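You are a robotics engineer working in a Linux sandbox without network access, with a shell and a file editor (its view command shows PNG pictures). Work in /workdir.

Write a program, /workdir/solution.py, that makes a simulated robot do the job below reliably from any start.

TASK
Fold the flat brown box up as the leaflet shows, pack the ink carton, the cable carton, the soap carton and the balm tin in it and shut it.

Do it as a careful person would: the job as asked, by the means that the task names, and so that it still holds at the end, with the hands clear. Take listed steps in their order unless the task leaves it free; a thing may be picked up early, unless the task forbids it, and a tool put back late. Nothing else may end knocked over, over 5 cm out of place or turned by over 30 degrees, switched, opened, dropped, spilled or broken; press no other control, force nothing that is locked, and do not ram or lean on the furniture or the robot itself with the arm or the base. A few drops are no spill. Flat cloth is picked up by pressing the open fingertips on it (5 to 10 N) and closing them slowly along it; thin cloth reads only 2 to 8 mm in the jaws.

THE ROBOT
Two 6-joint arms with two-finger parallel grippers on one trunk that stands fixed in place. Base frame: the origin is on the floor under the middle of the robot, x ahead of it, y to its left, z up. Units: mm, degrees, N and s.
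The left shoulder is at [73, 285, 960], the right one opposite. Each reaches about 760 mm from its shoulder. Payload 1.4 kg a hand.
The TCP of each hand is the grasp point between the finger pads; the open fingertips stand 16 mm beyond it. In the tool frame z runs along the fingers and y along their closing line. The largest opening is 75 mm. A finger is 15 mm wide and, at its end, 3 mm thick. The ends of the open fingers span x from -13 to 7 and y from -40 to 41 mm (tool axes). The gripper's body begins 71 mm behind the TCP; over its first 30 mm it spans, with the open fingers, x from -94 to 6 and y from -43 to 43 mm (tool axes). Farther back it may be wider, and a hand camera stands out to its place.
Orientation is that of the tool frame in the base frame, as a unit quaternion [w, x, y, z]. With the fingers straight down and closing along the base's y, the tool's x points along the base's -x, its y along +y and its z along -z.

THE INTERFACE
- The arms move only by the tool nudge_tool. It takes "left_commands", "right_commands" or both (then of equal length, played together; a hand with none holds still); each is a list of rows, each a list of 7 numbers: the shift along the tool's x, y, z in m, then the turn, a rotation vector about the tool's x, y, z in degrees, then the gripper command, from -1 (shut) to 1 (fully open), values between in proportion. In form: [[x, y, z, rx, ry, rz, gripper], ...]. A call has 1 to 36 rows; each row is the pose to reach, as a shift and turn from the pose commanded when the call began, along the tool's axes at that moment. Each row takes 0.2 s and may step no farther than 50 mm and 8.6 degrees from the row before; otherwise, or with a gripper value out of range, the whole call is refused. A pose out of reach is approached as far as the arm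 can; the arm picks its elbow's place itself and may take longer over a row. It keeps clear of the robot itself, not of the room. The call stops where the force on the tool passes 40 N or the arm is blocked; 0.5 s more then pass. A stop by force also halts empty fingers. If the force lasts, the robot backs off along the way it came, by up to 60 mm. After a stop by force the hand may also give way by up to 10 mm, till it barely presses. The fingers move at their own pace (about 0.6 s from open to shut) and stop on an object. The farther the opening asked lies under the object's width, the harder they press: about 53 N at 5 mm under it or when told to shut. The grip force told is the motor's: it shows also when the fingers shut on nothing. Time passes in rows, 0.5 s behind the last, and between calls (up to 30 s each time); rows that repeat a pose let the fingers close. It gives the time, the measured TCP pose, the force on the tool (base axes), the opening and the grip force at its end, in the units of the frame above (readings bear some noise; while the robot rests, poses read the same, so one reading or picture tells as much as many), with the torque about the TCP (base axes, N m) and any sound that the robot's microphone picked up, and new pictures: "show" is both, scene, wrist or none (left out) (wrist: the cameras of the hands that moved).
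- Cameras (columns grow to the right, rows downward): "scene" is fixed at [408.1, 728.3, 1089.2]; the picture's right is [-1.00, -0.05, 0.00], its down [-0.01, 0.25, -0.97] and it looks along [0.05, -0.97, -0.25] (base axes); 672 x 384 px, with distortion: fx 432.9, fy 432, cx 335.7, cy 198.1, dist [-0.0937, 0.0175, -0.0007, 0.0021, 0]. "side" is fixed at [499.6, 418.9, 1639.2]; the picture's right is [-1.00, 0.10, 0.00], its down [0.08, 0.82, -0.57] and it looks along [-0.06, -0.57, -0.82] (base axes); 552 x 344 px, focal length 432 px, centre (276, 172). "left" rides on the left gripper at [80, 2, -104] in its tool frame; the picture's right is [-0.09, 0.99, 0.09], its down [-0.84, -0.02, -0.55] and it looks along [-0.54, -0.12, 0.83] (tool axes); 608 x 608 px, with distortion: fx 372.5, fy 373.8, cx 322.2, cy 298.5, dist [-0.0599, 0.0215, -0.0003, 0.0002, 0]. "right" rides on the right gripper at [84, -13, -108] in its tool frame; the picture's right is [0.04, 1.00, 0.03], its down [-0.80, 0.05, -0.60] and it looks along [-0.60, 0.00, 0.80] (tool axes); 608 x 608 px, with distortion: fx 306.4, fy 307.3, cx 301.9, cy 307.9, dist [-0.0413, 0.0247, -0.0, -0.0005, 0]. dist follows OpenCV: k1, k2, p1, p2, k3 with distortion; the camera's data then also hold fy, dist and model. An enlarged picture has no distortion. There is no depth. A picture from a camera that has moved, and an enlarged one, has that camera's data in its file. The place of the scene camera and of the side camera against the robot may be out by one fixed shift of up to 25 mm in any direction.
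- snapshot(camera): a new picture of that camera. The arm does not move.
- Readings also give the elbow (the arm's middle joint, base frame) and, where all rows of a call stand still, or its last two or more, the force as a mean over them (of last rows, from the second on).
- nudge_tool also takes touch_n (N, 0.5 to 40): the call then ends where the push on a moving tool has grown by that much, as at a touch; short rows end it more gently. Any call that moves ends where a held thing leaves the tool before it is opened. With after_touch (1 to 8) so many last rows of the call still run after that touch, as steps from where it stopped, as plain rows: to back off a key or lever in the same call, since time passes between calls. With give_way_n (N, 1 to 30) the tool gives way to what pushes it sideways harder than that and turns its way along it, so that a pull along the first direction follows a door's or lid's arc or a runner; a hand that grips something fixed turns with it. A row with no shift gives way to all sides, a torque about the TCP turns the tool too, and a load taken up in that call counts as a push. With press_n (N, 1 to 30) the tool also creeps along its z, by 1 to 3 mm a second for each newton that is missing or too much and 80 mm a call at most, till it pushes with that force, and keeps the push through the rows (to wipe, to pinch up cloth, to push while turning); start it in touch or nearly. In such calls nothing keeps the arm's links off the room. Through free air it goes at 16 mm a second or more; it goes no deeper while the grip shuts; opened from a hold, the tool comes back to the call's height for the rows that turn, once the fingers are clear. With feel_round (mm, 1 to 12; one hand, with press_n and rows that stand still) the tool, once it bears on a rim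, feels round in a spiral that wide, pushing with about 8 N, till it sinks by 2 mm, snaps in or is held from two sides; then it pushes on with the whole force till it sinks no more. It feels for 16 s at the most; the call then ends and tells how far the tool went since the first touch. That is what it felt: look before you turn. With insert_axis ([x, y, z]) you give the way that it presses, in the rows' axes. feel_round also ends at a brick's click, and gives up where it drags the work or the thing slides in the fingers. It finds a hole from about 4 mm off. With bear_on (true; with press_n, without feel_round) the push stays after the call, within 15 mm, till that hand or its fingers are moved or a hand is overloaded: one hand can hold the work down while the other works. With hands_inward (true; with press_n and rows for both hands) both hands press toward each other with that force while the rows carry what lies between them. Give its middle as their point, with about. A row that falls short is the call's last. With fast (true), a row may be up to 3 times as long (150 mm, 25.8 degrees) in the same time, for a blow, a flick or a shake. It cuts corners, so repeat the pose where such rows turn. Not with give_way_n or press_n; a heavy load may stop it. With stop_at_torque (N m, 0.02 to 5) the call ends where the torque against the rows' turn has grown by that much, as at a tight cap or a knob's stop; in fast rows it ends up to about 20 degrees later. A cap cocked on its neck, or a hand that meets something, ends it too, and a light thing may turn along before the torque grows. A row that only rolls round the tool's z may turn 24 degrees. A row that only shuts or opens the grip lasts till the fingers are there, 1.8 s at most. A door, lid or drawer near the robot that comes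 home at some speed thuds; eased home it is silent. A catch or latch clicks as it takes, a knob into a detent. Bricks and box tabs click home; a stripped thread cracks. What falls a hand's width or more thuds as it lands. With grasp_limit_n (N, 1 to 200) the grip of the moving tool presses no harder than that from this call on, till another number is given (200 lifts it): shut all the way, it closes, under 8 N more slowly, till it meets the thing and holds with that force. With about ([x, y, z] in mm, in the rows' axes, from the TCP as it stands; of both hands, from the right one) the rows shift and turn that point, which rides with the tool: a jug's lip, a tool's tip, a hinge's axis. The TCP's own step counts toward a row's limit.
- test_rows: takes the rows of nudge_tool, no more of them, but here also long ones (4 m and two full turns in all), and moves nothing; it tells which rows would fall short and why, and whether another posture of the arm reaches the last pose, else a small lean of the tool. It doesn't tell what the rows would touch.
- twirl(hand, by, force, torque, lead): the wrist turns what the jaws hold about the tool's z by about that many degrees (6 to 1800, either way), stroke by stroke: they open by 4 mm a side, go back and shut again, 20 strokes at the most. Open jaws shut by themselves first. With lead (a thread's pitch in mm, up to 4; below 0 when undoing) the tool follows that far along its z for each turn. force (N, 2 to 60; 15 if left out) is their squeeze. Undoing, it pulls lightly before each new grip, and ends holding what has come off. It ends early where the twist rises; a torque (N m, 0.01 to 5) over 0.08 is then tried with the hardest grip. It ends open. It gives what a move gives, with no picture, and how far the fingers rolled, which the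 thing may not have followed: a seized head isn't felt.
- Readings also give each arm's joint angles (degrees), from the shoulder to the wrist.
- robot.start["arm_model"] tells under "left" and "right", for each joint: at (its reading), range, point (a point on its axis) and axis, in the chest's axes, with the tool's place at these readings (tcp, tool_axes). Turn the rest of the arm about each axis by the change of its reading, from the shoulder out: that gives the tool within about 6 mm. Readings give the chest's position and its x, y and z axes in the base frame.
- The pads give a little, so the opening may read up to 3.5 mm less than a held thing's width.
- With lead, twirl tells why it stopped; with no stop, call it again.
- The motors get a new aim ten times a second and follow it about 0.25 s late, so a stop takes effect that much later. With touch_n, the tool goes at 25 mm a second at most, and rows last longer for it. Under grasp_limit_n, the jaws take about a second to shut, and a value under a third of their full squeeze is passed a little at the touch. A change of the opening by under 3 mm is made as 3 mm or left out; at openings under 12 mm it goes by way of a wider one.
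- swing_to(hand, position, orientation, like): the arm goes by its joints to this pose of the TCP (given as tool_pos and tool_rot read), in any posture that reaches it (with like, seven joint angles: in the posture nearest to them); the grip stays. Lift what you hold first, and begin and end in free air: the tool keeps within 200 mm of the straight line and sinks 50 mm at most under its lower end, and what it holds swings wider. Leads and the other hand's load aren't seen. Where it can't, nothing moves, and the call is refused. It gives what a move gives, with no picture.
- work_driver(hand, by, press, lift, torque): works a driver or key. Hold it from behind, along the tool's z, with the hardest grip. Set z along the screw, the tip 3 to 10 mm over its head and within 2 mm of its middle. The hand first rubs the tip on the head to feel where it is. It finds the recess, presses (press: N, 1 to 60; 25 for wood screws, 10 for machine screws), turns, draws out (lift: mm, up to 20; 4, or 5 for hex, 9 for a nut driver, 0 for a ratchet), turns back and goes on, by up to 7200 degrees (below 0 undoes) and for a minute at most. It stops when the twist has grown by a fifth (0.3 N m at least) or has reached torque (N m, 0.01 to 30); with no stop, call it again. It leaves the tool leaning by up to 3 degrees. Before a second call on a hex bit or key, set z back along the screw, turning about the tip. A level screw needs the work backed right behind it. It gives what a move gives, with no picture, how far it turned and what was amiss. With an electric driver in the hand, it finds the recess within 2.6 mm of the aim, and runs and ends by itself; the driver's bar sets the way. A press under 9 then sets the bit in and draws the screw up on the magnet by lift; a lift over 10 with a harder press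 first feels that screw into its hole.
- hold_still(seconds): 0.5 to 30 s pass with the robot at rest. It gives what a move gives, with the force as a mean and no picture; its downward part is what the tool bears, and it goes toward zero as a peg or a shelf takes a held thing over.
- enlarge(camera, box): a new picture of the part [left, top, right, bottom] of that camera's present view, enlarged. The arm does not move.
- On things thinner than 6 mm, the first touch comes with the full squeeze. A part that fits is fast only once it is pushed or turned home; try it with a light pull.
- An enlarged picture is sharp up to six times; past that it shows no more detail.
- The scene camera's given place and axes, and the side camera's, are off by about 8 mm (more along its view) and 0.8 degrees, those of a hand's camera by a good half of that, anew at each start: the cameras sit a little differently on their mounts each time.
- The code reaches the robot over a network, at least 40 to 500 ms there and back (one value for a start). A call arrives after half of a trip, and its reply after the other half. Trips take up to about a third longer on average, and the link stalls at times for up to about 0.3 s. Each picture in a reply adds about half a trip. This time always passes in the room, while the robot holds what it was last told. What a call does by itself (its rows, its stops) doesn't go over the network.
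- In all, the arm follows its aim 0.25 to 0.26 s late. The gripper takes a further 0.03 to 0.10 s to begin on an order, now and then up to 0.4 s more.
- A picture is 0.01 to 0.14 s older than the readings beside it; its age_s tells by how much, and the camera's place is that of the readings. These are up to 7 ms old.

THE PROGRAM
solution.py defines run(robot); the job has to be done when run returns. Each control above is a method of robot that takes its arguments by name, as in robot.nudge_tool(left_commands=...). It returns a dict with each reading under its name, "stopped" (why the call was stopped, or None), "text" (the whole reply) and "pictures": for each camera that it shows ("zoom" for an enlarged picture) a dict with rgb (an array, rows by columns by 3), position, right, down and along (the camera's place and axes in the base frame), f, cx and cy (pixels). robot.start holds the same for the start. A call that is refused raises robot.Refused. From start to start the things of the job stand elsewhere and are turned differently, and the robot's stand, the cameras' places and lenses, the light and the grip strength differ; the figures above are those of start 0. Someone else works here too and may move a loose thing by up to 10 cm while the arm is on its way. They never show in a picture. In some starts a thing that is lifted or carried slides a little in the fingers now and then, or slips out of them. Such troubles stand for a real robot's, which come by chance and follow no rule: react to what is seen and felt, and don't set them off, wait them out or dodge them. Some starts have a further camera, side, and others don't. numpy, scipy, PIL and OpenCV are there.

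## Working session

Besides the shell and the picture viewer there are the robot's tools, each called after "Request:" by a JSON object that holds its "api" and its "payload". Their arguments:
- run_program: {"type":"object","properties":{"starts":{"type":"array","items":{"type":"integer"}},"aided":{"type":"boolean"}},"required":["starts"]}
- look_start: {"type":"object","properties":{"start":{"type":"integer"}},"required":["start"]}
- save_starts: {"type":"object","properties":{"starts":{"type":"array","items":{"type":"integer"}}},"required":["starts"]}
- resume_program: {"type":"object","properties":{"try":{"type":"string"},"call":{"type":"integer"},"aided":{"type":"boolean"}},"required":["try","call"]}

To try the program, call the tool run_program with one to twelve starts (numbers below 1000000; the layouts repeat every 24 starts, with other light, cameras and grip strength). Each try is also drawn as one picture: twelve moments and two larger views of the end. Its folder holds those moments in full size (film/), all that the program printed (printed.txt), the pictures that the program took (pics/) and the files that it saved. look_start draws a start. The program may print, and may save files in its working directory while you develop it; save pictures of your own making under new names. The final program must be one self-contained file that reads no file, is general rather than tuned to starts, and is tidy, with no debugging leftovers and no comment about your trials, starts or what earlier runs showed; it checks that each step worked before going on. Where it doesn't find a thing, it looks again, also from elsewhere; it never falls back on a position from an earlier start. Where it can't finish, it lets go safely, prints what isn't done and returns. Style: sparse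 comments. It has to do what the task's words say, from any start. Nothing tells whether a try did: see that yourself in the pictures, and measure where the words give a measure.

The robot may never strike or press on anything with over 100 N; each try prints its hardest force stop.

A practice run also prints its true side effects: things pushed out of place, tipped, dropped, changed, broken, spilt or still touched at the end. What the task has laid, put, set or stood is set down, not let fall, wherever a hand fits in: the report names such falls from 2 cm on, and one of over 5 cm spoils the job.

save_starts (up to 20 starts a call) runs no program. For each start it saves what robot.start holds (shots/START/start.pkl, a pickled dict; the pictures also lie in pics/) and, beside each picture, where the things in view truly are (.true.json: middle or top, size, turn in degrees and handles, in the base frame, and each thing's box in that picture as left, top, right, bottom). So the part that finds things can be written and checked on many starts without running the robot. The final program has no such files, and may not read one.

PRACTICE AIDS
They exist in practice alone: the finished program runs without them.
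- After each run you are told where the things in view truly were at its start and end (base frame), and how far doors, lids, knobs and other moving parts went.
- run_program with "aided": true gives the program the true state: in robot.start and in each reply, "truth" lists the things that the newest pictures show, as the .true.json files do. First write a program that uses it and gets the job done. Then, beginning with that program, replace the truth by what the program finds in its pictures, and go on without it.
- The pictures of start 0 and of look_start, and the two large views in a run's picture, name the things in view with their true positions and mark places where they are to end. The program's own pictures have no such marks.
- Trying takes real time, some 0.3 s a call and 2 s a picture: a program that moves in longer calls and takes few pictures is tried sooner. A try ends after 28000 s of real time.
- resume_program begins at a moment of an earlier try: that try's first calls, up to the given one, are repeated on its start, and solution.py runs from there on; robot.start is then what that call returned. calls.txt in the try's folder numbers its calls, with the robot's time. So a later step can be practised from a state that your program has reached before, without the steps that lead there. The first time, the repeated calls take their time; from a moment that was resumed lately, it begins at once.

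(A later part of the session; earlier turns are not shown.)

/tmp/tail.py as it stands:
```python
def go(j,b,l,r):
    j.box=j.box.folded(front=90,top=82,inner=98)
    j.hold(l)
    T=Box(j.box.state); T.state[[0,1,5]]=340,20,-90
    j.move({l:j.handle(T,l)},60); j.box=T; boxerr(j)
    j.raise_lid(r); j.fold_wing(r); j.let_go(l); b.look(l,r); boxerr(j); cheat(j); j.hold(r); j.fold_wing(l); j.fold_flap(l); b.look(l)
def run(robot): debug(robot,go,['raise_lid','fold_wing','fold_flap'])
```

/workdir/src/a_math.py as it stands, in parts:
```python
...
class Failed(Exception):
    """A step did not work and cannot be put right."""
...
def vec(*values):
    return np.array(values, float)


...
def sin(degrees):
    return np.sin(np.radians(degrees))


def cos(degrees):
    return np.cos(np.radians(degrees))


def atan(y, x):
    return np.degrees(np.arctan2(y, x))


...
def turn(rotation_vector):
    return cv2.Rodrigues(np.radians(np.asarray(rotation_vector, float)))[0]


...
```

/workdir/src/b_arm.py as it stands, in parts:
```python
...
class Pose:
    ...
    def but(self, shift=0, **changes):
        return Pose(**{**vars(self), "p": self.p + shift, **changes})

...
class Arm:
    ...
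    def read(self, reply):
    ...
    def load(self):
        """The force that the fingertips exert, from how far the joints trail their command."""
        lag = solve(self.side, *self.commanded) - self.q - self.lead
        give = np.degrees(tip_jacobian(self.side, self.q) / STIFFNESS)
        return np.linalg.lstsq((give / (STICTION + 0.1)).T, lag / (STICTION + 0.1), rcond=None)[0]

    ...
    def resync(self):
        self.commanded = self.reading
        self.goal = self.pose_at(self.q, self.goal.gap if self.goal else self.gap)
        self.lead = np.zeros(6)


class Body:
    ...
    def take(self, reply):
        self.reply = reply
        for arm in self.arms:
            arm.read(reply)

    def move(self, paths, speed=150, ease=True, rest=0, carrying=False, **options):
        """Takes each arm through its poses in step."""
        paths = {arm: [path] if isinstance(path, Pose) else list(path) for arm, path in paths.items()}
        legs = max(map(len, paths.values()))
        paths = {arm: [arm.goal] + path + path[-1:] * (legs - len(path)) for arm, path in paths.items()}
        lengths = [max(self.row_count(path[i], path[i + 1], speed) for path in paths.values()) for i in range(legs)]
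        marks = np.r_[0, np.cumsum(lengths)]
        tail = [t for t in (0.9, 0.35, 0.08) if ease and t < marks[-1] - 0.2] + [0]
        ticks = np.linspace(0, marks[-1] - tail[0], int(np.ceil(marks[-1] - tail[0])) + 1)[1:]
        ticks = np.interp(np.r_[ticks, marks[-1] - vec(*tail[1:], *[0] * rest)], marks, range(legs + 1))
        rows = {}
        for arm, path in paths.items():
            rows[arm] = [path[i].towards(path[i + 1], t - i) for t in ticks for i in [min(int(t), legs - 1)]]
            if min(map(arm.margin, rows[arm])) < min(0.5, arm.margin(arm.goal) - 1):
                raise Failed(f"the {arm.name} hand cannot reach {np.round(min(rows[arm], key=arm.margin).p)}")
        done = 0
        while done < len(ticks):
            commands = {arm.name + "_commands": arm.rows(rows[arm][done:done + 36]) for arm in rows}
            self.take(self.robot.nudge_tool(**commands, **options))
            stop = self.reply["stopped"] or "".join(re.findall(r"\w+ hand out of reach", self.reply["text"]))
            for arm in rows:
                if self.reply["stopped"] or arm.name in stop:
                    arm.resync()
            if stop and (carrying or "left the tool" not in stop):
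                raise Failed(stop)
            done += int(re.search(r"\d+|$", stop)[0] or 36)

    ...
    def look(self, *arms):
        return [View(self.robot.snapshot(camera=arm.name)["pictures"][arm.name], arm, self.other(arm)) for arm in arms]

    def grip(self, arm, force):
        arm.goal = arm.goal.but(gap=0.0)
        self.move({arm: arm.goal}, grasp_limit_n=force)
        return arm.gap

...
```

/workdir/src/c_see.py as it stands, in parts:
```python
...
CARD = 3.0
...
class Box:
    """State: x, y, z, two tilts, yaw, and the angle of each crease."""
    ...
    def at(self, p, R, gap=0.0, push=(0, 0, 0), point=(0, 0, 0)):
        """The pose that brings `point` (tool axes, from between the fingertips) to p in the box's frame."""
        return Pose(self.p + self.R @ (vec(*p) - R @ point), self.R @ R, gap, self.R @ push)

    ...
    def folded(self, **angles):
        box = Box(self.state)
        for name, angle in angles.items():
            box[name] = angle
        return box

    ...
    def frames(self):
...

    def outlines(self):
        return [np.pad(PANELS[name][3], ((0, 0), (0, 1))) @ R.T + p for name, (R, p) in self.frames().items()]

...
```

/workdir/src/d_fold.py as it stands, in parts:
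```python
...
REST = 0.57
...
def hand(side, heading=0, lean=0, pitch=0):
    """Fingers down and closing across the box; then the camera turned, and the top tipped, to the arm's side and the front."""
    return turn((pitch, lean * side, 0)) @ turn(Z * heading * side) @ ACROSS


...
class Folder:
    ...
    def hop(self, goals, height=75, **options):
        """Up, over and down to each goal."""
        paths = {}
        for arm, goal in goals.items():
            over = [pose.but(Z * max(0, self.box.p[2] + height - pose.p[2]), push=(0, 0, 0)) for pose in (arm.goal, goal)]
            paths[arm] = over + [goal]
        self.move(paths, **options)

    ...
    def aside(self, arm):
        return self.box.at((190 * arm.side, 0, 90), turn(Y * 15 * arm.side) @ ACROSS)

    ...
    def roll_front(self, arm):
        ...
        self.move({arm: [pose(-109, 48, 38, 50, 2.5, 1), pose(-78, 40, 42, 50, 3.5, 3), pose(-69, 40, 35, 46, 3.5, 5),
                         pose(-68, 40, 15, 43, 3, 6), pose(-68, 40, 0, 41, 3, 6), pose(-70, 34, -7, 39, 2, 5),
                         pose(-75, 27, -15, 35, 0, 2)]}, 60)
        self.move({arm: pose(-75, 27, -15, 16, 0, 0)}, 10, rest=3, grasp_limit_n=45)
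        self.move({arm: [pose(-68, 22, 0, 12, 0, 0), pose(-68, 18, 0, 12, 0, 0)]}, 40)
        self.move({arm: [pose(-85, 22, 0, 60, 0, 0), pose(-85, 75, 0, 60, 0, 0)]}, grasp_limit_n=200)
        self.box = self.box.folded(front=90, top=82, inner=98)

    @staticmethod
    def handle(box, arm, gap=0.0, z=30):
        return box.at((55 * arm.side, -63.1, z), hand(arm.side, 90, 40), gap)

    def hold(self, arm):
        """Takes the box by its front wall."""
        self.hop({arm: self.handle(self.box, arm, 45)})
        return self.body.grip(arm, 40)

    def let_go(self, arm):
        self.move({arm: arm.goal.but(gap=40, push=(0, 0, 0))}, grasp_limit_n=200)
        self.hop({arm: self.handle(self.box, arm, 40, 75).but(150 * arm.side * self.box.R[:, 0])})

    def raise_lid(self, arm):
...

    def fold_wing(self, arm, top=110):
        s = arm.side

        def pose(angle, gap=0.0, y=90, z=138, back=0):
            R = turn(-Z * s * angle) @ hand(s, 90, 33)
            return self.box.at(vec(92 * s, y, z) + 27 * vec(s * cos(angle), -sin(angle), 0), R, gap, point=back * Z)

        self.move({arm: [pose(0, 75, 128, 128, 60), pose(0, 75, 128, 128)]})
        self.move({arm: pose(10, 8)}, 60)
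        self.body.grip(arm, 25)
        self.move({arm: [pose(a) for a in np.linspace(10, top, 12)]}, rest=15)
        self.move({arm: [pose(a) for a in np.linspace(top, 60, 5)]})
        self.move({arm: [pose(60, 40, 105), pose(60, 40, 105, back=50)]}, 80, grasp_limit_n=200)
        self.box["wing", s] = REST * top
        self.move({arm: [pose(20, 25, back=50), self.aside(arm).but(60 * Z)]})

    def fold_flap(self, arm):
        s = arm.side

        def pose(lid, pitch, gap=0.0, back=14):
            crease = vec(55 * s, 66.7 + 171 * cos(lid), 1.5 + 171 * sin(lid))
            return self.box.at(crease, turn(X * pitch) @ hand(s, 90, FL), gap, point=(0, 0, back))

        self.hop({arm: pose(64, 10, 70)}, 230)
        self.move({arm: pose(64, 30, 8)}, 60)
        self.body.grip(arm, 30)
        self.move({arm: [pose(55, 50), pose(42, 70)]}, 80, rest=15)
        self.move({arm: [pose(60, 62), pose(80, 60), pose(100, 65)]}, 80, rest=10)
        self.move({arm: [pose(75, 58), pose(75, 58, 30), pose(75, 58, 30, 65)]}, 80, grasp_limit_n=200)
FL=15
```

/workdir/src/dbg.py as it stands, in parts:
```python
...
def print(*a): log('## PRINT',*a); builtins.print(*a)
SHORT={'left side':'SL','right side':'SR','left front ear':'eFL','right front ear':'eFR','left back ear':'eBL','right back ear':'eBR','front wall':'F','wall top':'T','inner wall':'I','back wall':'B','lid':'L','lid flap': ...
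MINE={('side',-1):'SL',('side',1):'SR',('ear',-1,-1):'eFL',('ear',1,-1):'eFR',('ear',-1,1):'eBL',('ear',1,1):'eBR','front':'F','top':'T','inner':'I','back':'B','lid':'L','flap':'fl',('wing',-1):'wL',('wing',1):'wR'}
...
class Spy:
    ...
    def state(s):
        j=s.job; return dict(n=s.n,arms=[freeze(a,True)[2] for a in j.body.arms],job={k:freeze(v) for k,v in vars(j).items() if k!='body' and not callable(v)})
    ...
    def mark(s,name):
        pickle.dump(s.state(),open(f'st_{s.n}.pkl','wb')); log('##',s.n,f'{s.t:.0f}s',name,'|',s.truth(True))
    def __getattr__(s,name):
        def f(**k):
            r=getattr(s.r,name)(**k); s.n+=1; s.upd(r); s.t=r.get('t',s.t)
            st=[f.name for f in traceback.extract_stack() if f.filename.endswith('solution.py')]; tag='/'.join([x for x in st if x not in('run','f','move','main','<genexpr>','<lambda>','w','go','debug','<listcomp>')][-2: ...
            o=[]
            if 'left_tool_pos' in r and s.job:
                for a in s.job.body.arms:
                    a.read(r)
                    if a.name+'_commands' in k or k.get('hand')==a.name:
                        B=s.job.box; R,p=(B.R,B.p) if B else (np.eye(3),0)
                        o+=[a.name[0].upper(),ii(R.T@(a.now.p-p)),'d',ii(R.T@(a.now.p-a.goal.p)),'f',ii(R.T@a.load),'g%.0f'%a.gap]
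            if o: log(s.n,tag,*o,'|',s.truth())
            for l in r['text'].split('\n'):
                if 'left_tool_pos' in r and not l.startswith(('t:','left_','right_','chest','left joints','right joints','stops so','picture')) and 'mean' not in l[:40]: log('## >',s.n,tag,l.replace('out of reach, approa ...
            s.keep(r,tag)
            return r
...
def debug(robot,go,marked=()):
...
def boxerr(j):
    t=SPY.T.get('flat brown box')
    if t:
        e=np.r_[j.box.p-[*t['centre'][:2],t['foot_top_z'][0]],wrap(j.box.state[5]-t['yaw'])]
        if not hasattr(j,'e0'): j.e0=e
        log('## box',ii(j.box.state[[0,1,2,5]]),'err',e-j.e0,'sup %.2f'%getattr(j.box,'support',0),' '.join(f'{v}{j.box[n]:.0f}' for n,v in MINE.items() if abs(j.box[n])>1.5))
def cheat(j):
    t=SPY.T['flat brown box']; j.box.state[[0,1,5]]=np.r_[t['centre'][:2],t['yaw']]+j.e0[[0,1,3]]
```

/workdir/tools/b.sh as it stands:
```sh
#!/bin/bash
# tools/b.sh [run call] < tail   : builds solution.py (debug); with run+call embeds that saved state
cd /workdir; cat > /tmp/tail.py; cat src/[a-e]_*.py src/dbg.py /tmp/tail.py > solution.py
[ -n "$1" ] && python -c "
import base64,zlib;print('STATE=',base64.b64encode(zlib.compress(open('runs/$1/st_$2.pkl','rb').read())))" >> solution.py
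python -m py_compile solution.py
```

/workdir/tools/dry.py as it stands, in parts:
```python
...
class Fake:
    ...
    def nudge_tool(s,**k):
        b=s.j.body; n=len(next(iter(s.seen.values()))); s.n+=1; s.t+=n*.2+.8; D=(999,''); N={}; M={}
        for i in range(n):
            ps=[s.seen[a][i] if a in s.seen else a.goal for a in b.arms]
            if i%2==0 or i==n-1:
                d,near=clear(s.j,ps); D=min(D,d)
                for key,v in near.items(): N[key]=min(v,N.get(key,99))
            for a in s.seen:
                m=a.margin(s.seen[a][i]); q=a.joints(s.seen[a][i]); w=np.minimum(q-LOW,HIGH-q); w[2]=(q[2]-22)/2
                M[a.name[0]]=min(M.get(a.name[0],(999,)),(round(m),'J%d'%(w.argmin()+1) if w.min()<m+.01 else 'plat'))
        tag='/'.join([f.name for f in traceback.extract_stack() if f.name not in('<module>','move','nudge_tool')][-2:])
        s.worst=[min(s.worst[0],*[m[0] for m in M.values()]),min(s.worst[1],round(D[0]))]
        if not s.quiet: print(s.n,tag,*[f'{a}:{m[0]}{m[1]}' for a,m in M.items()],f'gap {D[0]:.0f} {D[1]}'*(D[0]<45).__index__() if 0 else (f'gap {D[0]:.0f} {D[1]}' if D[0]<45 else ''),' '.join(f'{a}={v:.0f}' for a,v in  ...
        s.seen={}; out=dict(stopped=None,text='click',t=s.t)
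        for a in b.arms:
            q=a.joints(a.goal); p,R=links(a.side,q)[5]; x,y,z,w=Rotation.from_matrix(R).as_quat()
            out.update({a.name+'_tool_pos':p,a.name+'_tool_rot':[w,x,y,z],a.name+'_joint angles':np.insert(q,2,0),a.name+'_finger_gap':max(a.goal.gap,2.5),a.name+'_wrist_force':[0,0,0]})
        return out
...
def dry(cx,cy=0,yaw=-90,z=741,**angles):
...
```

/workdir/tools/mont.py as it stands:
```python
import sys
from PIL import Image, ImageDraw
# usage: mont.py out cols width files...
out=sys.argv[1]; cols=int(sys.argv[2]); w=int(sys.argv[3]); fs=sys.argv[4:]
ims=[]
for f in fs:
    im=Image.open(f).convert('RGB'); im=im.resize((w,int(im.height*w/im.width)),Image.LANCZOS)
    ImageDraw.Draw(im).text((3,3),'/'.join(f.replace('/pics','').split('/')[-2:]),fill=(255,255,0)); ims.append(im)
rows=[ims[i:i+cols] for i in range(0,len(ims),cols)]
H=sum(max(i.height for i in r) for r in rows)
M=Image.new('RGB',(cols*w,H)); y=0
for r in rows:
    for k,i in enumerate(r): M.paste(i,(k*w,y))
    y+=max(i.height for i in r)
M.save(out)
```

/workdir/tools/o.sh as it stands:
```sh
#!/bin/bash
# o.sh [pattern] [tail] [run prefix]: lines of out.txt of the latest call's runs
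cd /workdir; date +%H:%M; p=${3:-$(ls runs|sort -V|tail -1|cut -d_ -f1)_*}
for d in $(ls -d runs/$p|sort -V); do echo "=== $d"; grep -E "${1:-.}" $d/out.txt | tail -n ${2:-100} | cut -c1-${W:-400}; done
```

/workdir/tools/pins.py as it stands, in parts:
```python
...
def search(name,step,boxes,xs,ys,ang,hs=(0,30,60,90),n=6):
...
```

View /workdir/start0/pics/000_side.png

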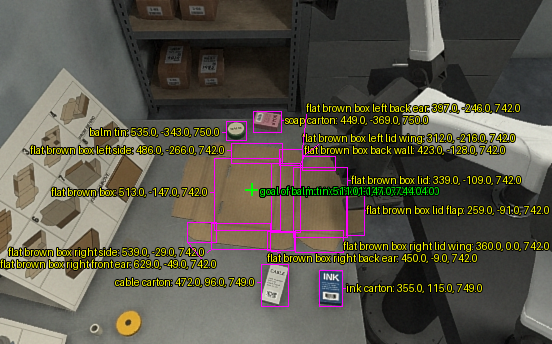

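View /workdir/runs/037_start19/film.png

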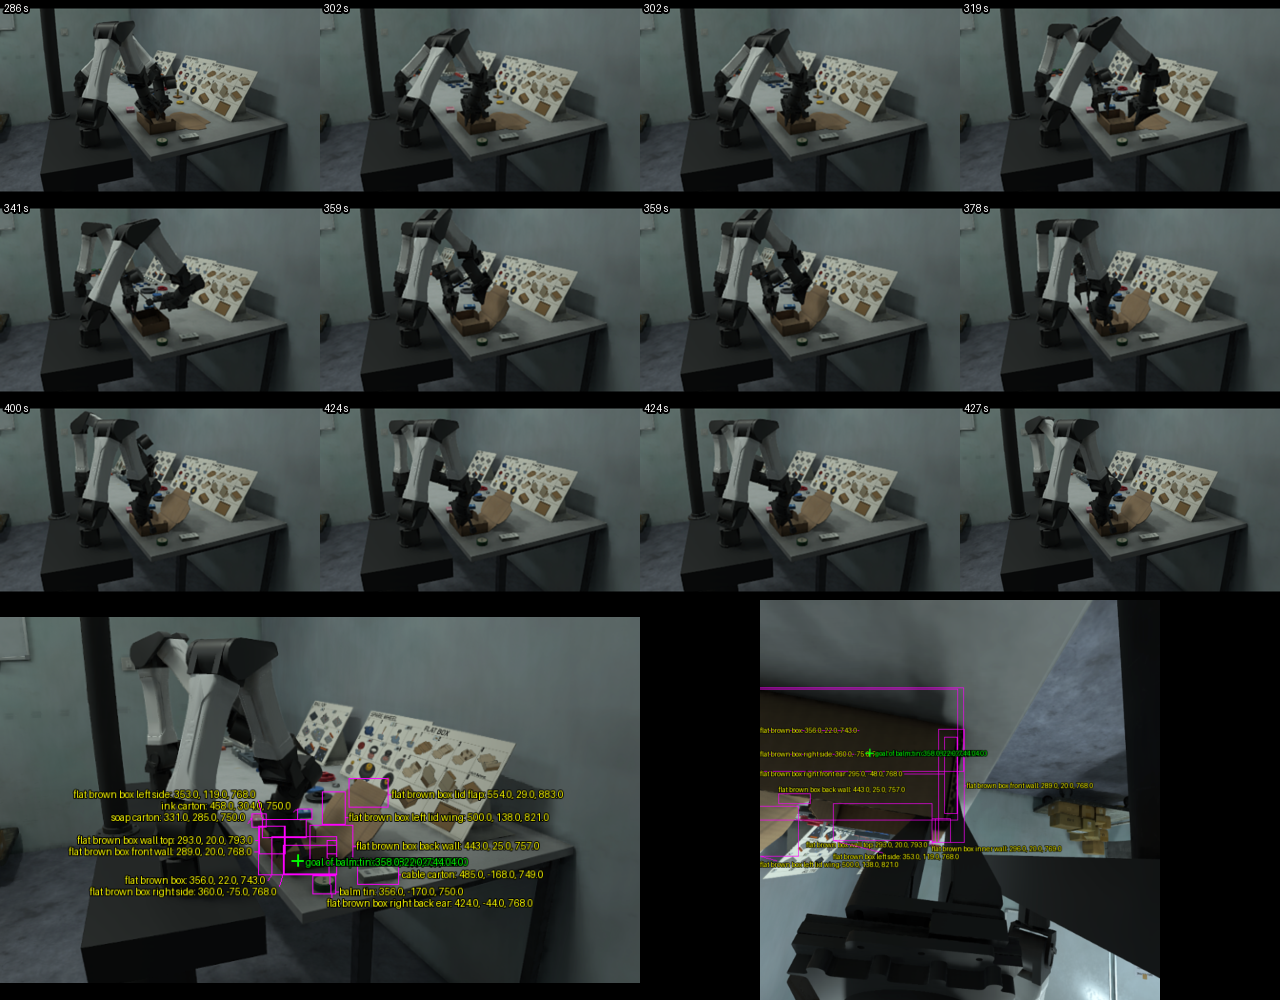

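```bash
cd /workdir && tools/o.sh . 200 036_start19; cat runs/036_start19/calls.txt | tail -14 | cut -c1-220; cat tools/k.py tools/rp.py
```

```text
10:28
=== runs/036_start19
112  R 53,-141,64 d 3,-1,-2 f 1,-2,6 g50 | 398,27,742,-88,0 SL89 SR89 eFL89 eFR89 eBL83 eBR85 F48 T54 I13
113  R 54,-43,39 d 4,4,-2 f 0,1,-1 g42 | 398,27,742,-88,0 SL89 SR89 eFL90 eFR90 eBL83 eBR85 F90 T91 I22
114  R 51,-56,24 d 1,2,1 f -1,-1,-8 g34 | 398,27,742,-88,0 SL90 SR90 eFL90 eFR90 eBL83 eBR85 F90 T98 I52
## 114 298s pre | 398,27,742,-88,0 SL90 SR90 eFL90 eFR90 eBL83 eBR85 F90 T98 I52
115  R 52,-59,25 d 2,2,0 f 0,0,1 g27 | 398,27,742,-88,0 SL89 SR89 eFL90 eFR90 eBL83 eBR85 F89 T91 I70
116  R 52,-59,25 d 2,4,0 f 0,-1,-2 g26 | 398,27,742,-88,0 SL89 SR89 eFL90 eFR90 eBL83 eBR85 F90 T88 I73
117  R 52,-60,25 d 2,5,0 f -1,-1,-1 g22 | 398,27,742,-88,0 SL89 SR89 eFL92 eFR92 eBL83 eBR85 F91 T78 I87
118  R 52,-63,25 d 2,3,-1 f 0,0,2 g17 | 398,27,742,-88,0 SL89 SR89 eFL90 eFR90 eBL83 eBR85 F90 T80 I100
## > 118  stopped in row 1 (right hand): the held thing left the tool; the commanded pose is now the measured one
119  R 50,-62,24 d 0,1,1 f 0,0,-1 g11 | 398,27,742,-88,0 SL89 SR89 eFL90 eFR90 eBL83 eBR85 F90 T80 I99
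## > 119  heard: click, click
120  R 51,-61,19 d 0,1,1 f 0,0,1 g11 | 398,27,742,-88,0 SL89 SR89 eFL90 eFR90 eBL83 eBR85 F90 T80 I99
121  R 51,-62,19 d 1,1,0 f 0,0,2 g58 | 398,27,742,-88,0 SL89 SR89 eFL90 eFR90 eBL83 eBR85 F90 T80 I99
122 hop R 189,0,90 d -1,0,0 f 0,0,-1 g58 | 398,27,742,-88,0 SL89 SR89 eFL90 eFR90 eBL83 eBR85 F90 T80 I99
## 122 315s end | 398,27,742,-88,0 SL89 SR89 eFL90 eFR90 eBL83 eBR85 F90 T80 I99
109 281.2 s nudge_tool
110 286.3 s nudge_tool
111 289.2 s nudge_tool
112 291.2 s nudge_tool
113 295.7 s nudge_tool
114 298.0 s nudge_tool
115 299.9 s nudge_tool
116 301.4 s nudge_tool
117 302.3 s nudge_tool
118 304.1 s nudge_tool
119 306.6 s nudge_tool
120 307.9 s nudge_tool
121 310.2 s nudge_tool
122 314.9 s nudge_tool
import sys; sys.path.insert(0,'tools')
from rp import *
def mk(cx,cy,yaw,z=741):
    R=Replay.__new__(Replay); R.start=pickle.load(open('shots/19/start.pkl','rb')); b=Body(R); j=Folder(b); j.box=Box((cx,cy,z,0,0,yaw)); return j,b,b.left,b.right
def survey(run):
    """job after the survey (state 24), its views, truth moved into the program's frame"""
    L=entries(run); st=pickle.load(open(rundir(run)+'/st_24.pkl','rb')); R=Replay(run); b=Body(R); j=Folder(b); V=[]
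    for a,d in zip(b.arms,st['arms']): vars(a).update(thaw(d,b))
    vars(j).update(thaw(st['job'],b)); T={}
    for e in L:
        if e['n']>24: break
        T.update(truth(e))
        if 'state' in e:
            for a,d in zip(b.arms,e['state']['arms']): vars(a).update({k:d[k] for k in('q','slack','reading','gap')})
            V+=[View(rgb(e)['pictures'][a.name],a,b.other(a)) for a in b.arms if a.name in e['pictures']]
    t=T['flat brown box']; c=vec(*t['centre'][:2],t['foot_top_z'][0]); dy=j.box.state[5]-t['yaw']
    for k,t in T.items():
        if 'centre' in t: t['p']=j.box.p+turn(Z*dy)@(t['centre']-c); t['a']=t.get('yaw',0)+dy
    return j,V,T
"""offline: G=prog(); views(run) gives (entry,job,View) for each picture, with the program's state at that time"""
import sys,os,glob,pickle,cv2,numpy as np,json
sys.path.insert(0,'/workdir/tools'); from lg import readlog
exec(''.join(open(f).read() for f in sorted(glob.glob('/workdir/src/[a-e]_*.py'))+['/workdir/src/dbg.py'])); print=log=builtins.print
def rundir(n): return sorted(glob.glob(f'/workdir/runs/{n}'))[0]
def entries(run):
    run=rundir(run); L=readlog(run)
    for cam in('left','right','scene','side'):
        es=[e for e in L if cam in e['pictures']]; fs=sorted(glob.glob(f'{run}/pics/*_{cam}.png'),key=lambda f:int(os.path.basename(f).split('_')[0]))
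        for e,f in zip(es[::-1],fs[::-1]): e['pictures'][cam]['file']=f
    return L
def rgb(e):
    e=dict(e); e['pictures']={k:{**p,'rgb':cv2.imread(p['file'])[:,:,::-1].copy()} for k,p in e['pictures'].items() if 'file' in p}; return e
class Replay:
    Refused=Exception
    def __init__(s,run,n=0): s.L=[e for e in entries(run) if e['n']>=n]; s.start=[e for e in entries(run) if e['n']<=max(n,s.L[0]['n']) and 'left_tool_pos' in e][-1]; s.i=0
    def __getattr__(s,name):
        def f(**k): s.i+=1; return rgb(s.L[s.i])
        return f
def truth(e): return {t['name'].replace('flat brown box ',''):t for t in e.get('truth',[])}
def views(run,pick=lambda e:True):
    L=entries(run); R=Replay.__new__(Replay); R.start=[e for e in L if 'left_tool_pos' in e][0]
    for e in L:
        if 'state' in e and pick(e):
            b=Body(R); j=Folder(b)
            for a,d in zip(b.arms,e['state']['arms']): vars(a).update(thaw(d,b))
            vars(j).update(thaw(e['state']['job'],b))
            for a in b.arms:
                if a.name in e['pictures']: yield e,j,View(rgb(e)['pictures'][a.name],a,b.other(a))
def draw(v,box=None,text=''):
    im=np.clip(v.colours(),0,255).astype('u1')[:,:,::-1].copy(); cv2.drawContours(im,cv2.findContours(v.hidden,1,2)[0],-1,(255,0,0),1)
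    if box:
        loc,ch,_=silhouette(v,box); P=box.place(loc,OWNER); u=v.project(P)
        for k in np.flatnonzero(v.faces(P)): cv2.circle(im,tuple(np.round(u[k]).astype(int).tolist()),1 if k in ch else 0,(0,255,0) if k in ch else (0,255,255),-1)
    cv2.putText(im,text,(4,20),0,.7,(0,255,255),2); return im
def mont(ims,cols=4,w=480,out='/tmp/m.png'):
    ims=[cv2.resize(i,(w,w*i.shape[0]//i.shape[1]),interpolation=cv2.INTER_AREA) for i in ims]; ims+=[ims[0]*0]*(-len(ims)%cols)
    cv2.imwrite(out,np.vstack([np.hstack(ims[i:i+cols]) for i in range(0,len(ims),cols)]))
```

```bash
cd /workdir && ls shots/19/pics; python - <<'E'
import json,glob
for f in glob.glob('shots/19/pics/*scene*.true.json'):
    d=json.load(open(f))
    d=d if isinstance(d,list) else d.get('things',d)
    for t in d:
        if any(k in t['name'] for k in('lid','inner','goal','ink')) or t['name']=='flat brown box': print(t)
E
ls pics | head -30; ls runs/*/pics/*zoom* | head
```

```text
000_left.json
000_left.png
000_left.true.json
000_right.json
000_right.png
000_right.true.json
000_scene.json
000_scene.png
000_scene.true.json
000_side.json
000_side.png
000_side.true.json
{'name': 'flat brown box', 'centre': [431.0, 29.0, 742.0], 'size': [193.0, 133.0, 3.0], 'yaw': -87.0, 'tilt': 0, 'foot_top_z': [741.0, 744.0], 'box': [300, 226, 382, 263]}
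{'name': 'ink carton', 'centre': [458.0, 304.0, 750.0], 'size': [48.0, 70.0, 18.0], 'yaw': -101.0, 'tilt': 0, 'foot_top_z': [741.0, 759.0], 'box': [301, 201, 327, 213]}
{'name': 'flat brown box inner wall', 'centre': [283.0, 22.0, 742.0], 'handles': [[267.0, 21.0, 742.0]], 'moves': 'turns', 'axis': [-0.05, 1.0, 0.0], 'pivot': [308.0, 23.0, 742.0], 'now': -0.0, 'shut_open': [90.0, 0.0], 'box': [261, 237, 305, 271]}
runs/002_start0/pics/001_zoom.json
runs/002_start0/pics/001_zoom.png
runs/002_start0/pics/002_zoom.json
runs/002_start0/pics/002_zoom.png
runs/002_start0/pics/003_zoom.json
runs/002_start0/pics/003_zoom.png
runs/002_start0/pics/004_zoom.json
runs/002_start0/pics/004_zoom.png
runs/002_start0/pics/005_zoom.json
runs/002_start0/pics/005_zoom.png
```

```bash
cd /workdir && python tools/mont.py /tmp/m.png 2 700 runs/002_start0/pics/00[1-4]_zoom.png; python - <<'E'
import json,glob
for f in glob.glob('shots/19/pics/*side*.true.json'):
    d=json.load(open(f))
    d=d if isinstance(d,list) else d.get('things',d)
    for t in d:
        if 'shut_open' in t: print(t['name'],t['shut_open'],t.get('handles'),[k for k in t if k not in('name','centre','handles','moves','axis','pivot','now','shut_open','box')])
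E
```

```text
flat brown box right front ear [90.0, 0.0] [[322.0, -93.0, 742.0]] []
flat brown box left front ear [90.0, 0.0] [[310.0, 135.0, 742.0]] []
flat brown box inner wall [90.0, 0.0] [[267.0, 21.0, 742.0]] []
flat brown box wall top [90.0, 0.0] None []
flat brown box front wall [90.0, 0.0] None []
flat brown box left side [90.0, 0.0] None []
flat brown box right side [90.0, 0.0] None []
flat brown box left back ear [90.0, 0.0] [[538.0, 146.0, 742.0]] []
flat brown box right back ear [90.0, 0.0] [[549.0, -82.0, 742.0]] []
flat brown box back wall [90.0, 0.0] None []
```

View /tmp/m.png

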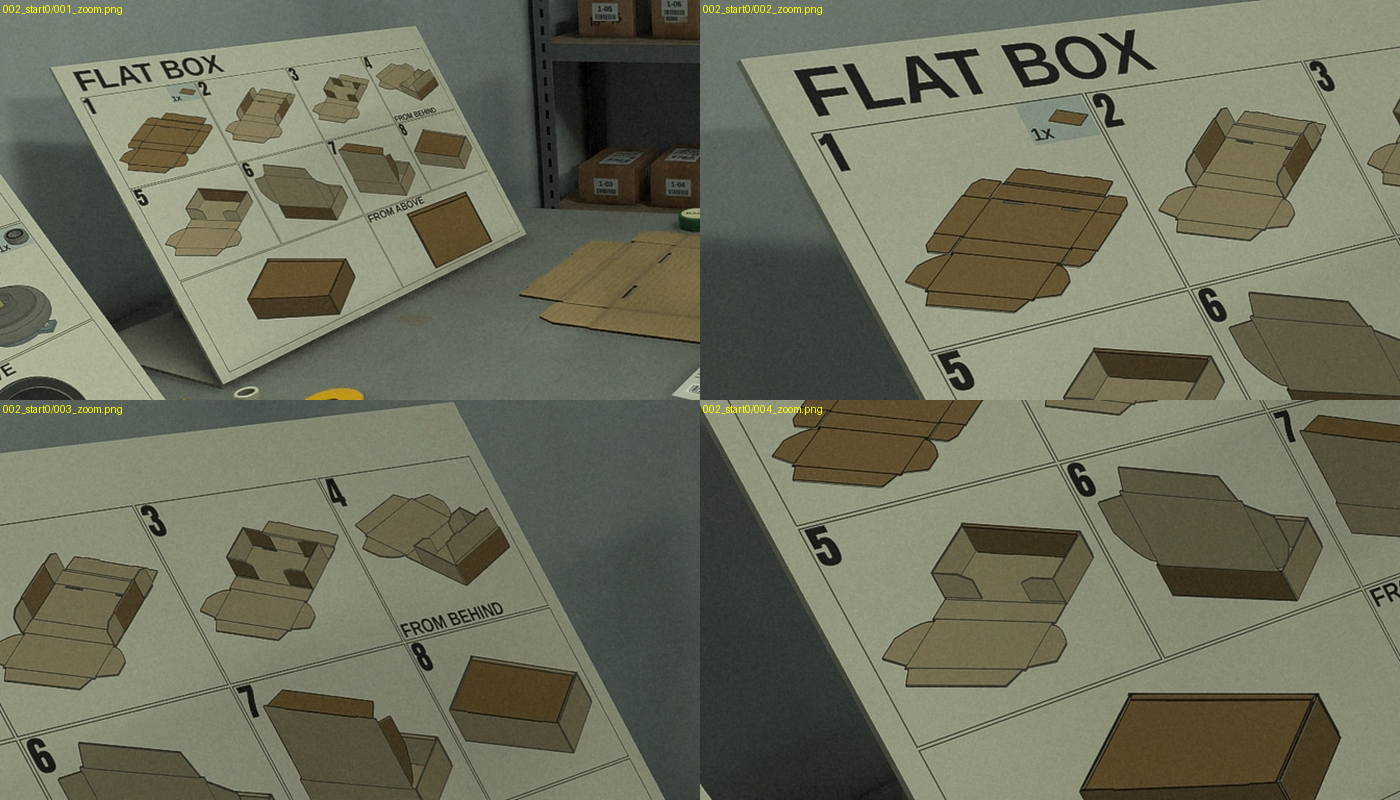

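```bash
cd /workdir && python - <<'E'
import re
s=open('src/b_arm.py').read()
a=s.index("        done = 0\n"); b=s.index("    @staticmethod\n    def row_count")
s=s[:a]+'''        self.play(rows, carrying, options)

    def play(self, rows, carrying, options):
        """Sends the rows. Card that gives way in the jaws stops a call, which slackens both arms; then both go on."""
        stops = 0
        while any(rows.values()):
            self.take(self.robot.nudge_tool(**{arm.name + "_commands": arm.rows(rows[arm][:36]) for arm in rows}, **options))
            stop = self.reply["stopped"] or "".join(re.findall(r"\\w+ hand out of reach", self.reply["text"]))
            if not stop:
                rows = {arm: poses[36:] for arm, poses in rows.items()}
                continue
            done, count, stops = int(re.search(r"\\d+|$", stop)[0] or 1) - 1, max(map(len, rows.values())), stops + 1
            rows = {arm: rows.get(arm, [arm.goal] * count)[done:] for arm in self.arms}
            for arm in self.arms:
                if self.reply["stopped"] or arm.name in stop:
                    arm.resync()
            if carrying or stops > 4 or "left the tool" not in stop:
                raise Failed(stop)

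'''+s[b:]
open('src/b_arm.py','w').write(s)
s=open('src/d_fold.py').read()
a=s.index("    def fold_wing")
s=s[:a]+'''    def fold_wing(self, arm, top=110):
        s = arm.side

        def pose(angle, gap=0.0, y=84, z=134, back=0):
            R = turn(-Z * s * angle) @ hand(s, 90, 33)
            return self.box.at(vec(92 * s, y, z) + 27 * vec(s * cos(angle), -sin(angle), 0), R, gap, point=back * Z)

        _, y, z = self.box.spot("lid", 0, 224)
        self.hop({arm: pose(0, 75, y - 12, z - 22, 60)}, 130)
        self.move({arm: [pose(0, 75, y - 12, z - 22), pose(0, 60, 0.5 * y + 22, 0.3 * z + 87), pose(8, 8)]}, 80)
        self.body.grip(arm, 40)
        self.move({arm: [pose(a) for a in np.linspace(10, top, 12)]}, rest=15)
        self.move({arm: [pose(a) for a in np.linspace(top, 65, 5)]})
        self.move({arm: [pose(65, 40, 110, 128), pose(65, 40, 110, 128, 50)]}, 80, grasp_limit_n=200)
        self.box["wing", s] = REST * top
        self.move({arm: [pose(20, 25, back=60), self.aside(arm).but(60 * Z)]})

    def fold_flap(self, arm):
        s = arm.side

        def pose(lid, pitch, gap=0.0, back=14):
            crease = vec(55 * s, 66.7 + 171 * cos(lid), 1.5 + 171 * sin(lid))
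            return self.box.at(crease, turn(X * pitch) @ hand(s, 90, 15), gap, point=(0, 0, back))

        _, y, z = self.box.spot("lid", 0, 240)
        rest = atan(z, y - 66.7)
        self.hop({arm: pose(rest, 5, 70, 8)}, 230)
        self.move({arm: pose(rest + 8, 25, 8)}, 60)
        self.body.grip(arm, 50)
        self.move({arm: [pose(55, 50), pose(42, 70)]}, 80, rest=15)
        self.move({arm: [pose(60, 62), pose(80, 60), pose(100, 65)]}, 80, rest=10)
        self.move({arm: [pose(70, 55), pose(70, 55, 30), pose(70, 55, 30, 65)]}, 80, grasp_limit_n=200)
'''
open('src/d_fold.py','w').write(s)
s=open('src/c_see.py').read()
s=s.replace('''    def outlines(self):''','''    def spot(self, name, x, y, z=CARD / 2):
        """Where a point of the flat blank has got to, in the box's frame."""
        R, p = self.frames()[name]
        return self.R.T @ (p + R @ (x, y, z) - self.p)

    def outlines(self):''')
open('src/c_see.py','w').write(s)
s=open('src/dbg.py').read()
s+='''def cheat2(j):
    cheat(j); inv={v:n for n,v in SHORT.items()}
    for n,v in MINE.items():
        if inv[v] in SPY.T: j.box[n]=SPY.T[inv[v]]['now']
'''
open('src/dbg.py','w').write(s)
E
cat > /tmp/t.py <<'E'
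import sys; sys.path.insert(0,'/workdir/tools')
from dry import *
j,b,l,r=dry(340,20,S=89,e=87,F=90,T=82,I=98)
j.hold(l); j.raise_lid(r); j.box=j.box.folded(back=45,lid=17); j.fold_wing(r); j.let_go(l); j.hold(r); j.fold_wing(l); j.fold_flap(l); print(b.robot.t)
E
python /tmp/t.py
tools/b.sh 034_start19 111 <<'E'
def go(j,b,l,r):
    j.roll_front(r); j.hop({r:j.aside(r)}); cheat2(j)
    j.hold(l)
    T=Box(j.box.state); T.state[[0,1,5]]=340,20,-90
    j.move({l:j.handle(T,l)},60); j.box=T; boxerr(j); SPY.mark('shifted')
    j.raise_lid(r); cheat2(j); j.fold_wing(r); j.let_go(l); b.look(l,r); boxerr(j); cheat2(j); j.hold(r); j.fold_wing(l); cheat2(j); j.fold_flap(l); b.look(l)
def run(robot): debug(robot,go,['roll_front','raise_lid','fold_wing','fold_flap'])
E
```

```text
1 hop/play l:30plat  
2 grip/play l:30plat  Lf:F=0 Lf:T=0 Lf:I=0 Lf:eFL=0
3 hop/play r:17J3  Lf:F=0 Lf:T=0 Lf:I=0 Lf:eFL=0
4 raise_lid/play l:18plat  Lf:F=0 Lf:T=0 Lf:I=0 Lf:eFL=0
5 raise_lid/play r:17J3  Lf:F=0 Lf:T=0 Lf:I=4 Lf:eFL=0
6 raise_lid/play r:16J3 l:20plat  Lf:F=0 Lf:T=0 Lf:I=0 Lf:eFL=0
7 raise_lid/play r:18J3  Lf:F=0 Lf:T=0 Lf:I=0 Lf:eFL=0
8 raise_lid/play r:33J3  Lf:F=0 Lf:T=0 Lf:I=0 Lf:eFL=0
9 raise_lid/play r:23J3  Lf:F=0 Lf:T=0 Lf:I=0 Lf:eFL=0
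10 hop/play r:17J4  Lf:F=0 Lf:T=0 Lf:I=0 Lf:eFL=0
11 fold_wing/play r:27J3  Lf:F=0 Lf:T=0 Lf:I=0 Lf:eFL=0 Rf:wR=3
12 grip/play r:40J3  Lf:F=0 Lf:T=0 Lf:I=0 Lf:eFL=0
13 fold_wing/play r:39J3  Lf:F=0 Lf:T=0 Lf:I=0 Lf:eFL=0
14 fold_wing/play r:41J3  Lf:F=0 Lf:T=0 Lf:I=0 Lf:eFL=0
15 fold_wing/play r:45J3  Lf:F=0 Lf:T=0 Lf:I=0 Lf:eFL=0
16 fold_wing/play r:33J4  Lf:F=0 Lf:T=0 Lf:I=0 Lf:eFL=0
17 let_go/play l:30plat  Lf:F=2 Lf:T=3 Lf:I=2 Lf:eFL=2
18 hop/play l:25J6  
19 hop/play r:35plat  
20 grip/play r:35plat  Rf:F=0 Rf:T=0 Rf:I=0 Rf:eFR=0
21 hop/play l:24J4  Rf:F=0 Rf:T=0 Rf:I=0 Rf:eFR=0
22 fold_wing/play l:27J4  Rf:F=0 Rf:T=0 Rf:I=0 Rf:eFR=0 Lf:wL=3
23 grip/play l:41J3  Rf:F=0 Rf:T=0 Rf:I=0 Rf:eFR=0
24 fold_wing/play l:43J3  Rf:F=0 Rf:T=0 Rf:I=0 Rf:eFR=0
25 fold_wing/play l:45J3  Rf:F=0 Rf:T=0 Rf:I=0 Rf:eFR=0
26 fold_wing/play l:48J3  Rf:F=0 Rf:T=0 Rf:I=0 Rf:eFR=0
27 fold_wing/play l:31J4  Rf:F=0 Rf:T=0 Rf:I=0 Rf:eFR=0Traceback (most recent call last):
  File "/tmp/t.py", line 4, in <module>
    j.hold(l); j.raise_lid(r); j.box=j.box.folded(back=45,lid=17); j.fold_wing(r); j.let_go(l); j.hold(r); j.fold_wing(l); j.fold_flap(l); print(b.robot.t)
                                                                                                                           ~~~~~~~~~~~^^^
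  File "<string>", line 1041, in fold_flap
  File "<string>", line 869, in hop
  File "<string>", line 255, in move
rp.Failed: the left hand cannot reach [495.  80. 971.]
```

```bash
cd /workdir && python - <<'E'
s=open('src/d_fold.py').read()
s=s.replace('''        self.hop({arm: pose(rest, 5, 70, 8)}, 230)
        self.move({arm: pose(rest + 8, 25, 8)}, 60)''','''        self.hop({arm: pose(rest, 20, 70, 0).but(55 * Z)}, z + 55)
        self.move({arm: [pose(rest, 10, 70, 4), pose(rest + 8, 25, 8)]}, 60)''')
open('src/d_fold.py','w').write(s)
s=open('src/dbg.py').read()
s=s.replace("('run','f','move',","('run','f','move','play',")
open('src/dbg.py','w').write(s)
s=open('tools/dry.py').read()
s=s.replace("'move','nudge_tool'","'move','play','nudge_tool'")
open('tools/dry.py','w').write(s)
E
python /tmp/t.py | tail -8; cp /tmp/tail.py /tmp/tail0.py; tools/b.sh 034_start19 111 < /tmp/tail0.py
```

```text
27 fold_wing l:31J4  Rf:F=0 Rf:T=0 Rf:I=0 Rf:eFR=0
28 fold_flap/hop l:20J4  Rf:F=0 Rf:T=0 Rf:I=0 Rf:eFR=0
29 fold_flap l:23J3  Rf:F=0 Rf:T=0 Rf:I=0 Rf:eFR=0 Lf:fl=2
30 fold_flap/grip l:37J3  Rf:F=0 Rf:T=0 Rf:I=0 Rf:eFR=0
31 fold_flap l:32J4  Rf:F=0 Rf:T=0 Rf:I=0 Rf:eFR=0 Lf:L=0 Lf:fl=0
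32 fold_flap l:24plat gap 33 body-body Lf:L=0 Lf:fl=3 Rf:F=0 Rf:T=0 Rf:I=0 Rf:eFR=0
33 fold_flap l:26plat gap 35 body-body Rf:F=0 Rf:T=0 Rf:I=0 Rf:eFR=0
109.4
```

Request:
{"api": "resume_program", "payload": {"try": "034_start19", "call": 111, "aided": true}}

```text
start 19: the program ran to its end; ended at 424 s after 43 calls; force stops 0; side effects: flat box front is still touched; flat box inner is still touched; picture: runs/038_start19/film.png
truly, at the start (base frame, mm): flat brown box middle [431.0, 29.0, 742.0], turned -87.0 degrees; ink carton middle [458.0, 304.0, 750.0], turned -101.0 degrees; flat brown box inside top [433.0, 30.0, 744.0], turned -87.0 degrees; cable carton middle [485.0, -168.0, 749.0], turned -94.0 degrees; soap carton middle [331.0, 285.0, 750.0], turned -9.0 degrees; balm tin middle [356.0, -170.0, 750.0], turned -111.0 degrees; flat brown box right front ear middle [345.0, -96.0, 742.0], turned to -0.0 degrees (shut 90.0, open 0.0); flat brown box left front ear middle [333.0, 146.0, 742.0], turned to -0.0 degrees (shut 90.0, open 0.0); flat brown box inner wall middle [283.0, 22.0, 742.0], turned to -0.0 degrees (shut 90.0, open 0.0); flat brown box wall top middle [311.0, 24.0, 742.0], turned to -0.0 degrees (shut 90.0, open 0.0); flat brown box front wall middle [339.0, 25.0, 742.0], turned to -0.0 degrees (shut 90.0, open 0.0); flat brown box left side middle [425.0, 151.0, 742.0], turned to 0.0 degrees (shut 90.0, open 0.0); flat brown box right side middle [437.0, -92.0, 742.0], turned to 0.0 degrees (shut 90.0, open 0.0); flat brown box left back ear middle [516.0, 155.0, 742.0], turned to 0.0 degrees (shut 90.0, open 0.0); flat brown box right back ear middle [528.0, -87.0, 742.0], turned to 0.0 degrees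 (shut 90.0, open 0.0); flat brown box back wall middle [523.0, 34.0, 742.0], turned to -0.0 degrees (shut 90.0, open 0.0)
truly, at the end (base frame, mm): flat brown box middle [332.0, 26.0, 743.0], turned -90.0 degrees; ink carton middle [458.0, 304.0, 750.0], turned -101.0 degrees; flat brown box inside top [334.0, 26.0, 744.0], turned -90.0 degrees; cable carton middle [485.0, -168.0, 749.0], turned -94.0 degrees; soap carton middle [331.0, 285.0, 750.0], turned -9.0 degrees; balm tin middle [356.0, -170.0, 750.0], turned -111.0 degrees; flat brown box right front ear middle [269.0, -42.0, 768.0], turned to 89.6 degrees (shut 90.0, open 0.0); flat brown box wall top middle [269.0, 26.0, 793.0], turned to 81.6 degrees (shut 90.0, open 0.0); flat brown box inner wall middle [272.0, 26.0, 769.0], turned to 98.8 degrees (shut 90.0, open 0.0); flat brown box front wall middle [266.0, 26.0, 768.0], turned to 89.6 degrees (shut 90.0, open 0.0); flat brown box right side middle [333.0, -71.0, 768.0], turned to 89.5 degrees (shut 90.0, open 0.0); flat brown box right back ear middle [398.0, -42.0, 768.0], turned to 85.4 degrees (shut 90.0, open 0.0); flat brown box left lid wing middle [470.0, 128.0, 832.0], turned to 60.8 degrees (shut 90.0, open 0.0); flat brown box back wall middle [419.0, 27.0, 758.0], turned to 38.3 degrees (shut 90.0, open 0.0); flat brown box lid middle [480.0, 27.0, 819.0], turned to 8.6 degrees (shut 90.0, open 0.0); flat brown box left side middle [332.0, 123.0, 768.0], turned to 89.3 degrees (shut 90.0, open 0.0)
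truly, parts that move: flat brown box right front ear turns from 90 (shut) to 0 (open) degrees: -0 at the start, -0 to 89.6 on the way, 89.6 at the end; flat brown box left front ear turns from 90 (shut) to 0 (open) degrees: -0 at the start, -0 to -0 on the way, -0 at the end; flat brown box inner wall turns from 90 (shut) to 0 (open) degrees: -0 at the start, -0 to 103.2 on the way, 98.8 at the end; flat brown box wall top turns from 90 (shut) to 0 (open) degrees: -0 at the start, -0 to 98.1 on the way, 81.6 at the end; flat brown box front wall turns from 90 (shut) to 0 (open) degrees: -0 at the start, -0 to 90.5 on the way, 89.6 at the end; flat brown box left side turns from 90 (shut) to 0 (open) degrees: 0 at the start, 0 to 90 on the way, 89.3 at the end; flat brown box right side turns from 90 (shut) to 0 (open) degrees: 0 at the start, 0 to 90 on the way, 89.5 at the end; flat brown box left back ear turns from 90 (shut) to 0 (open) degrees: 0 at the start, 0 to 90.1 on the way, 85.2 at the end
```

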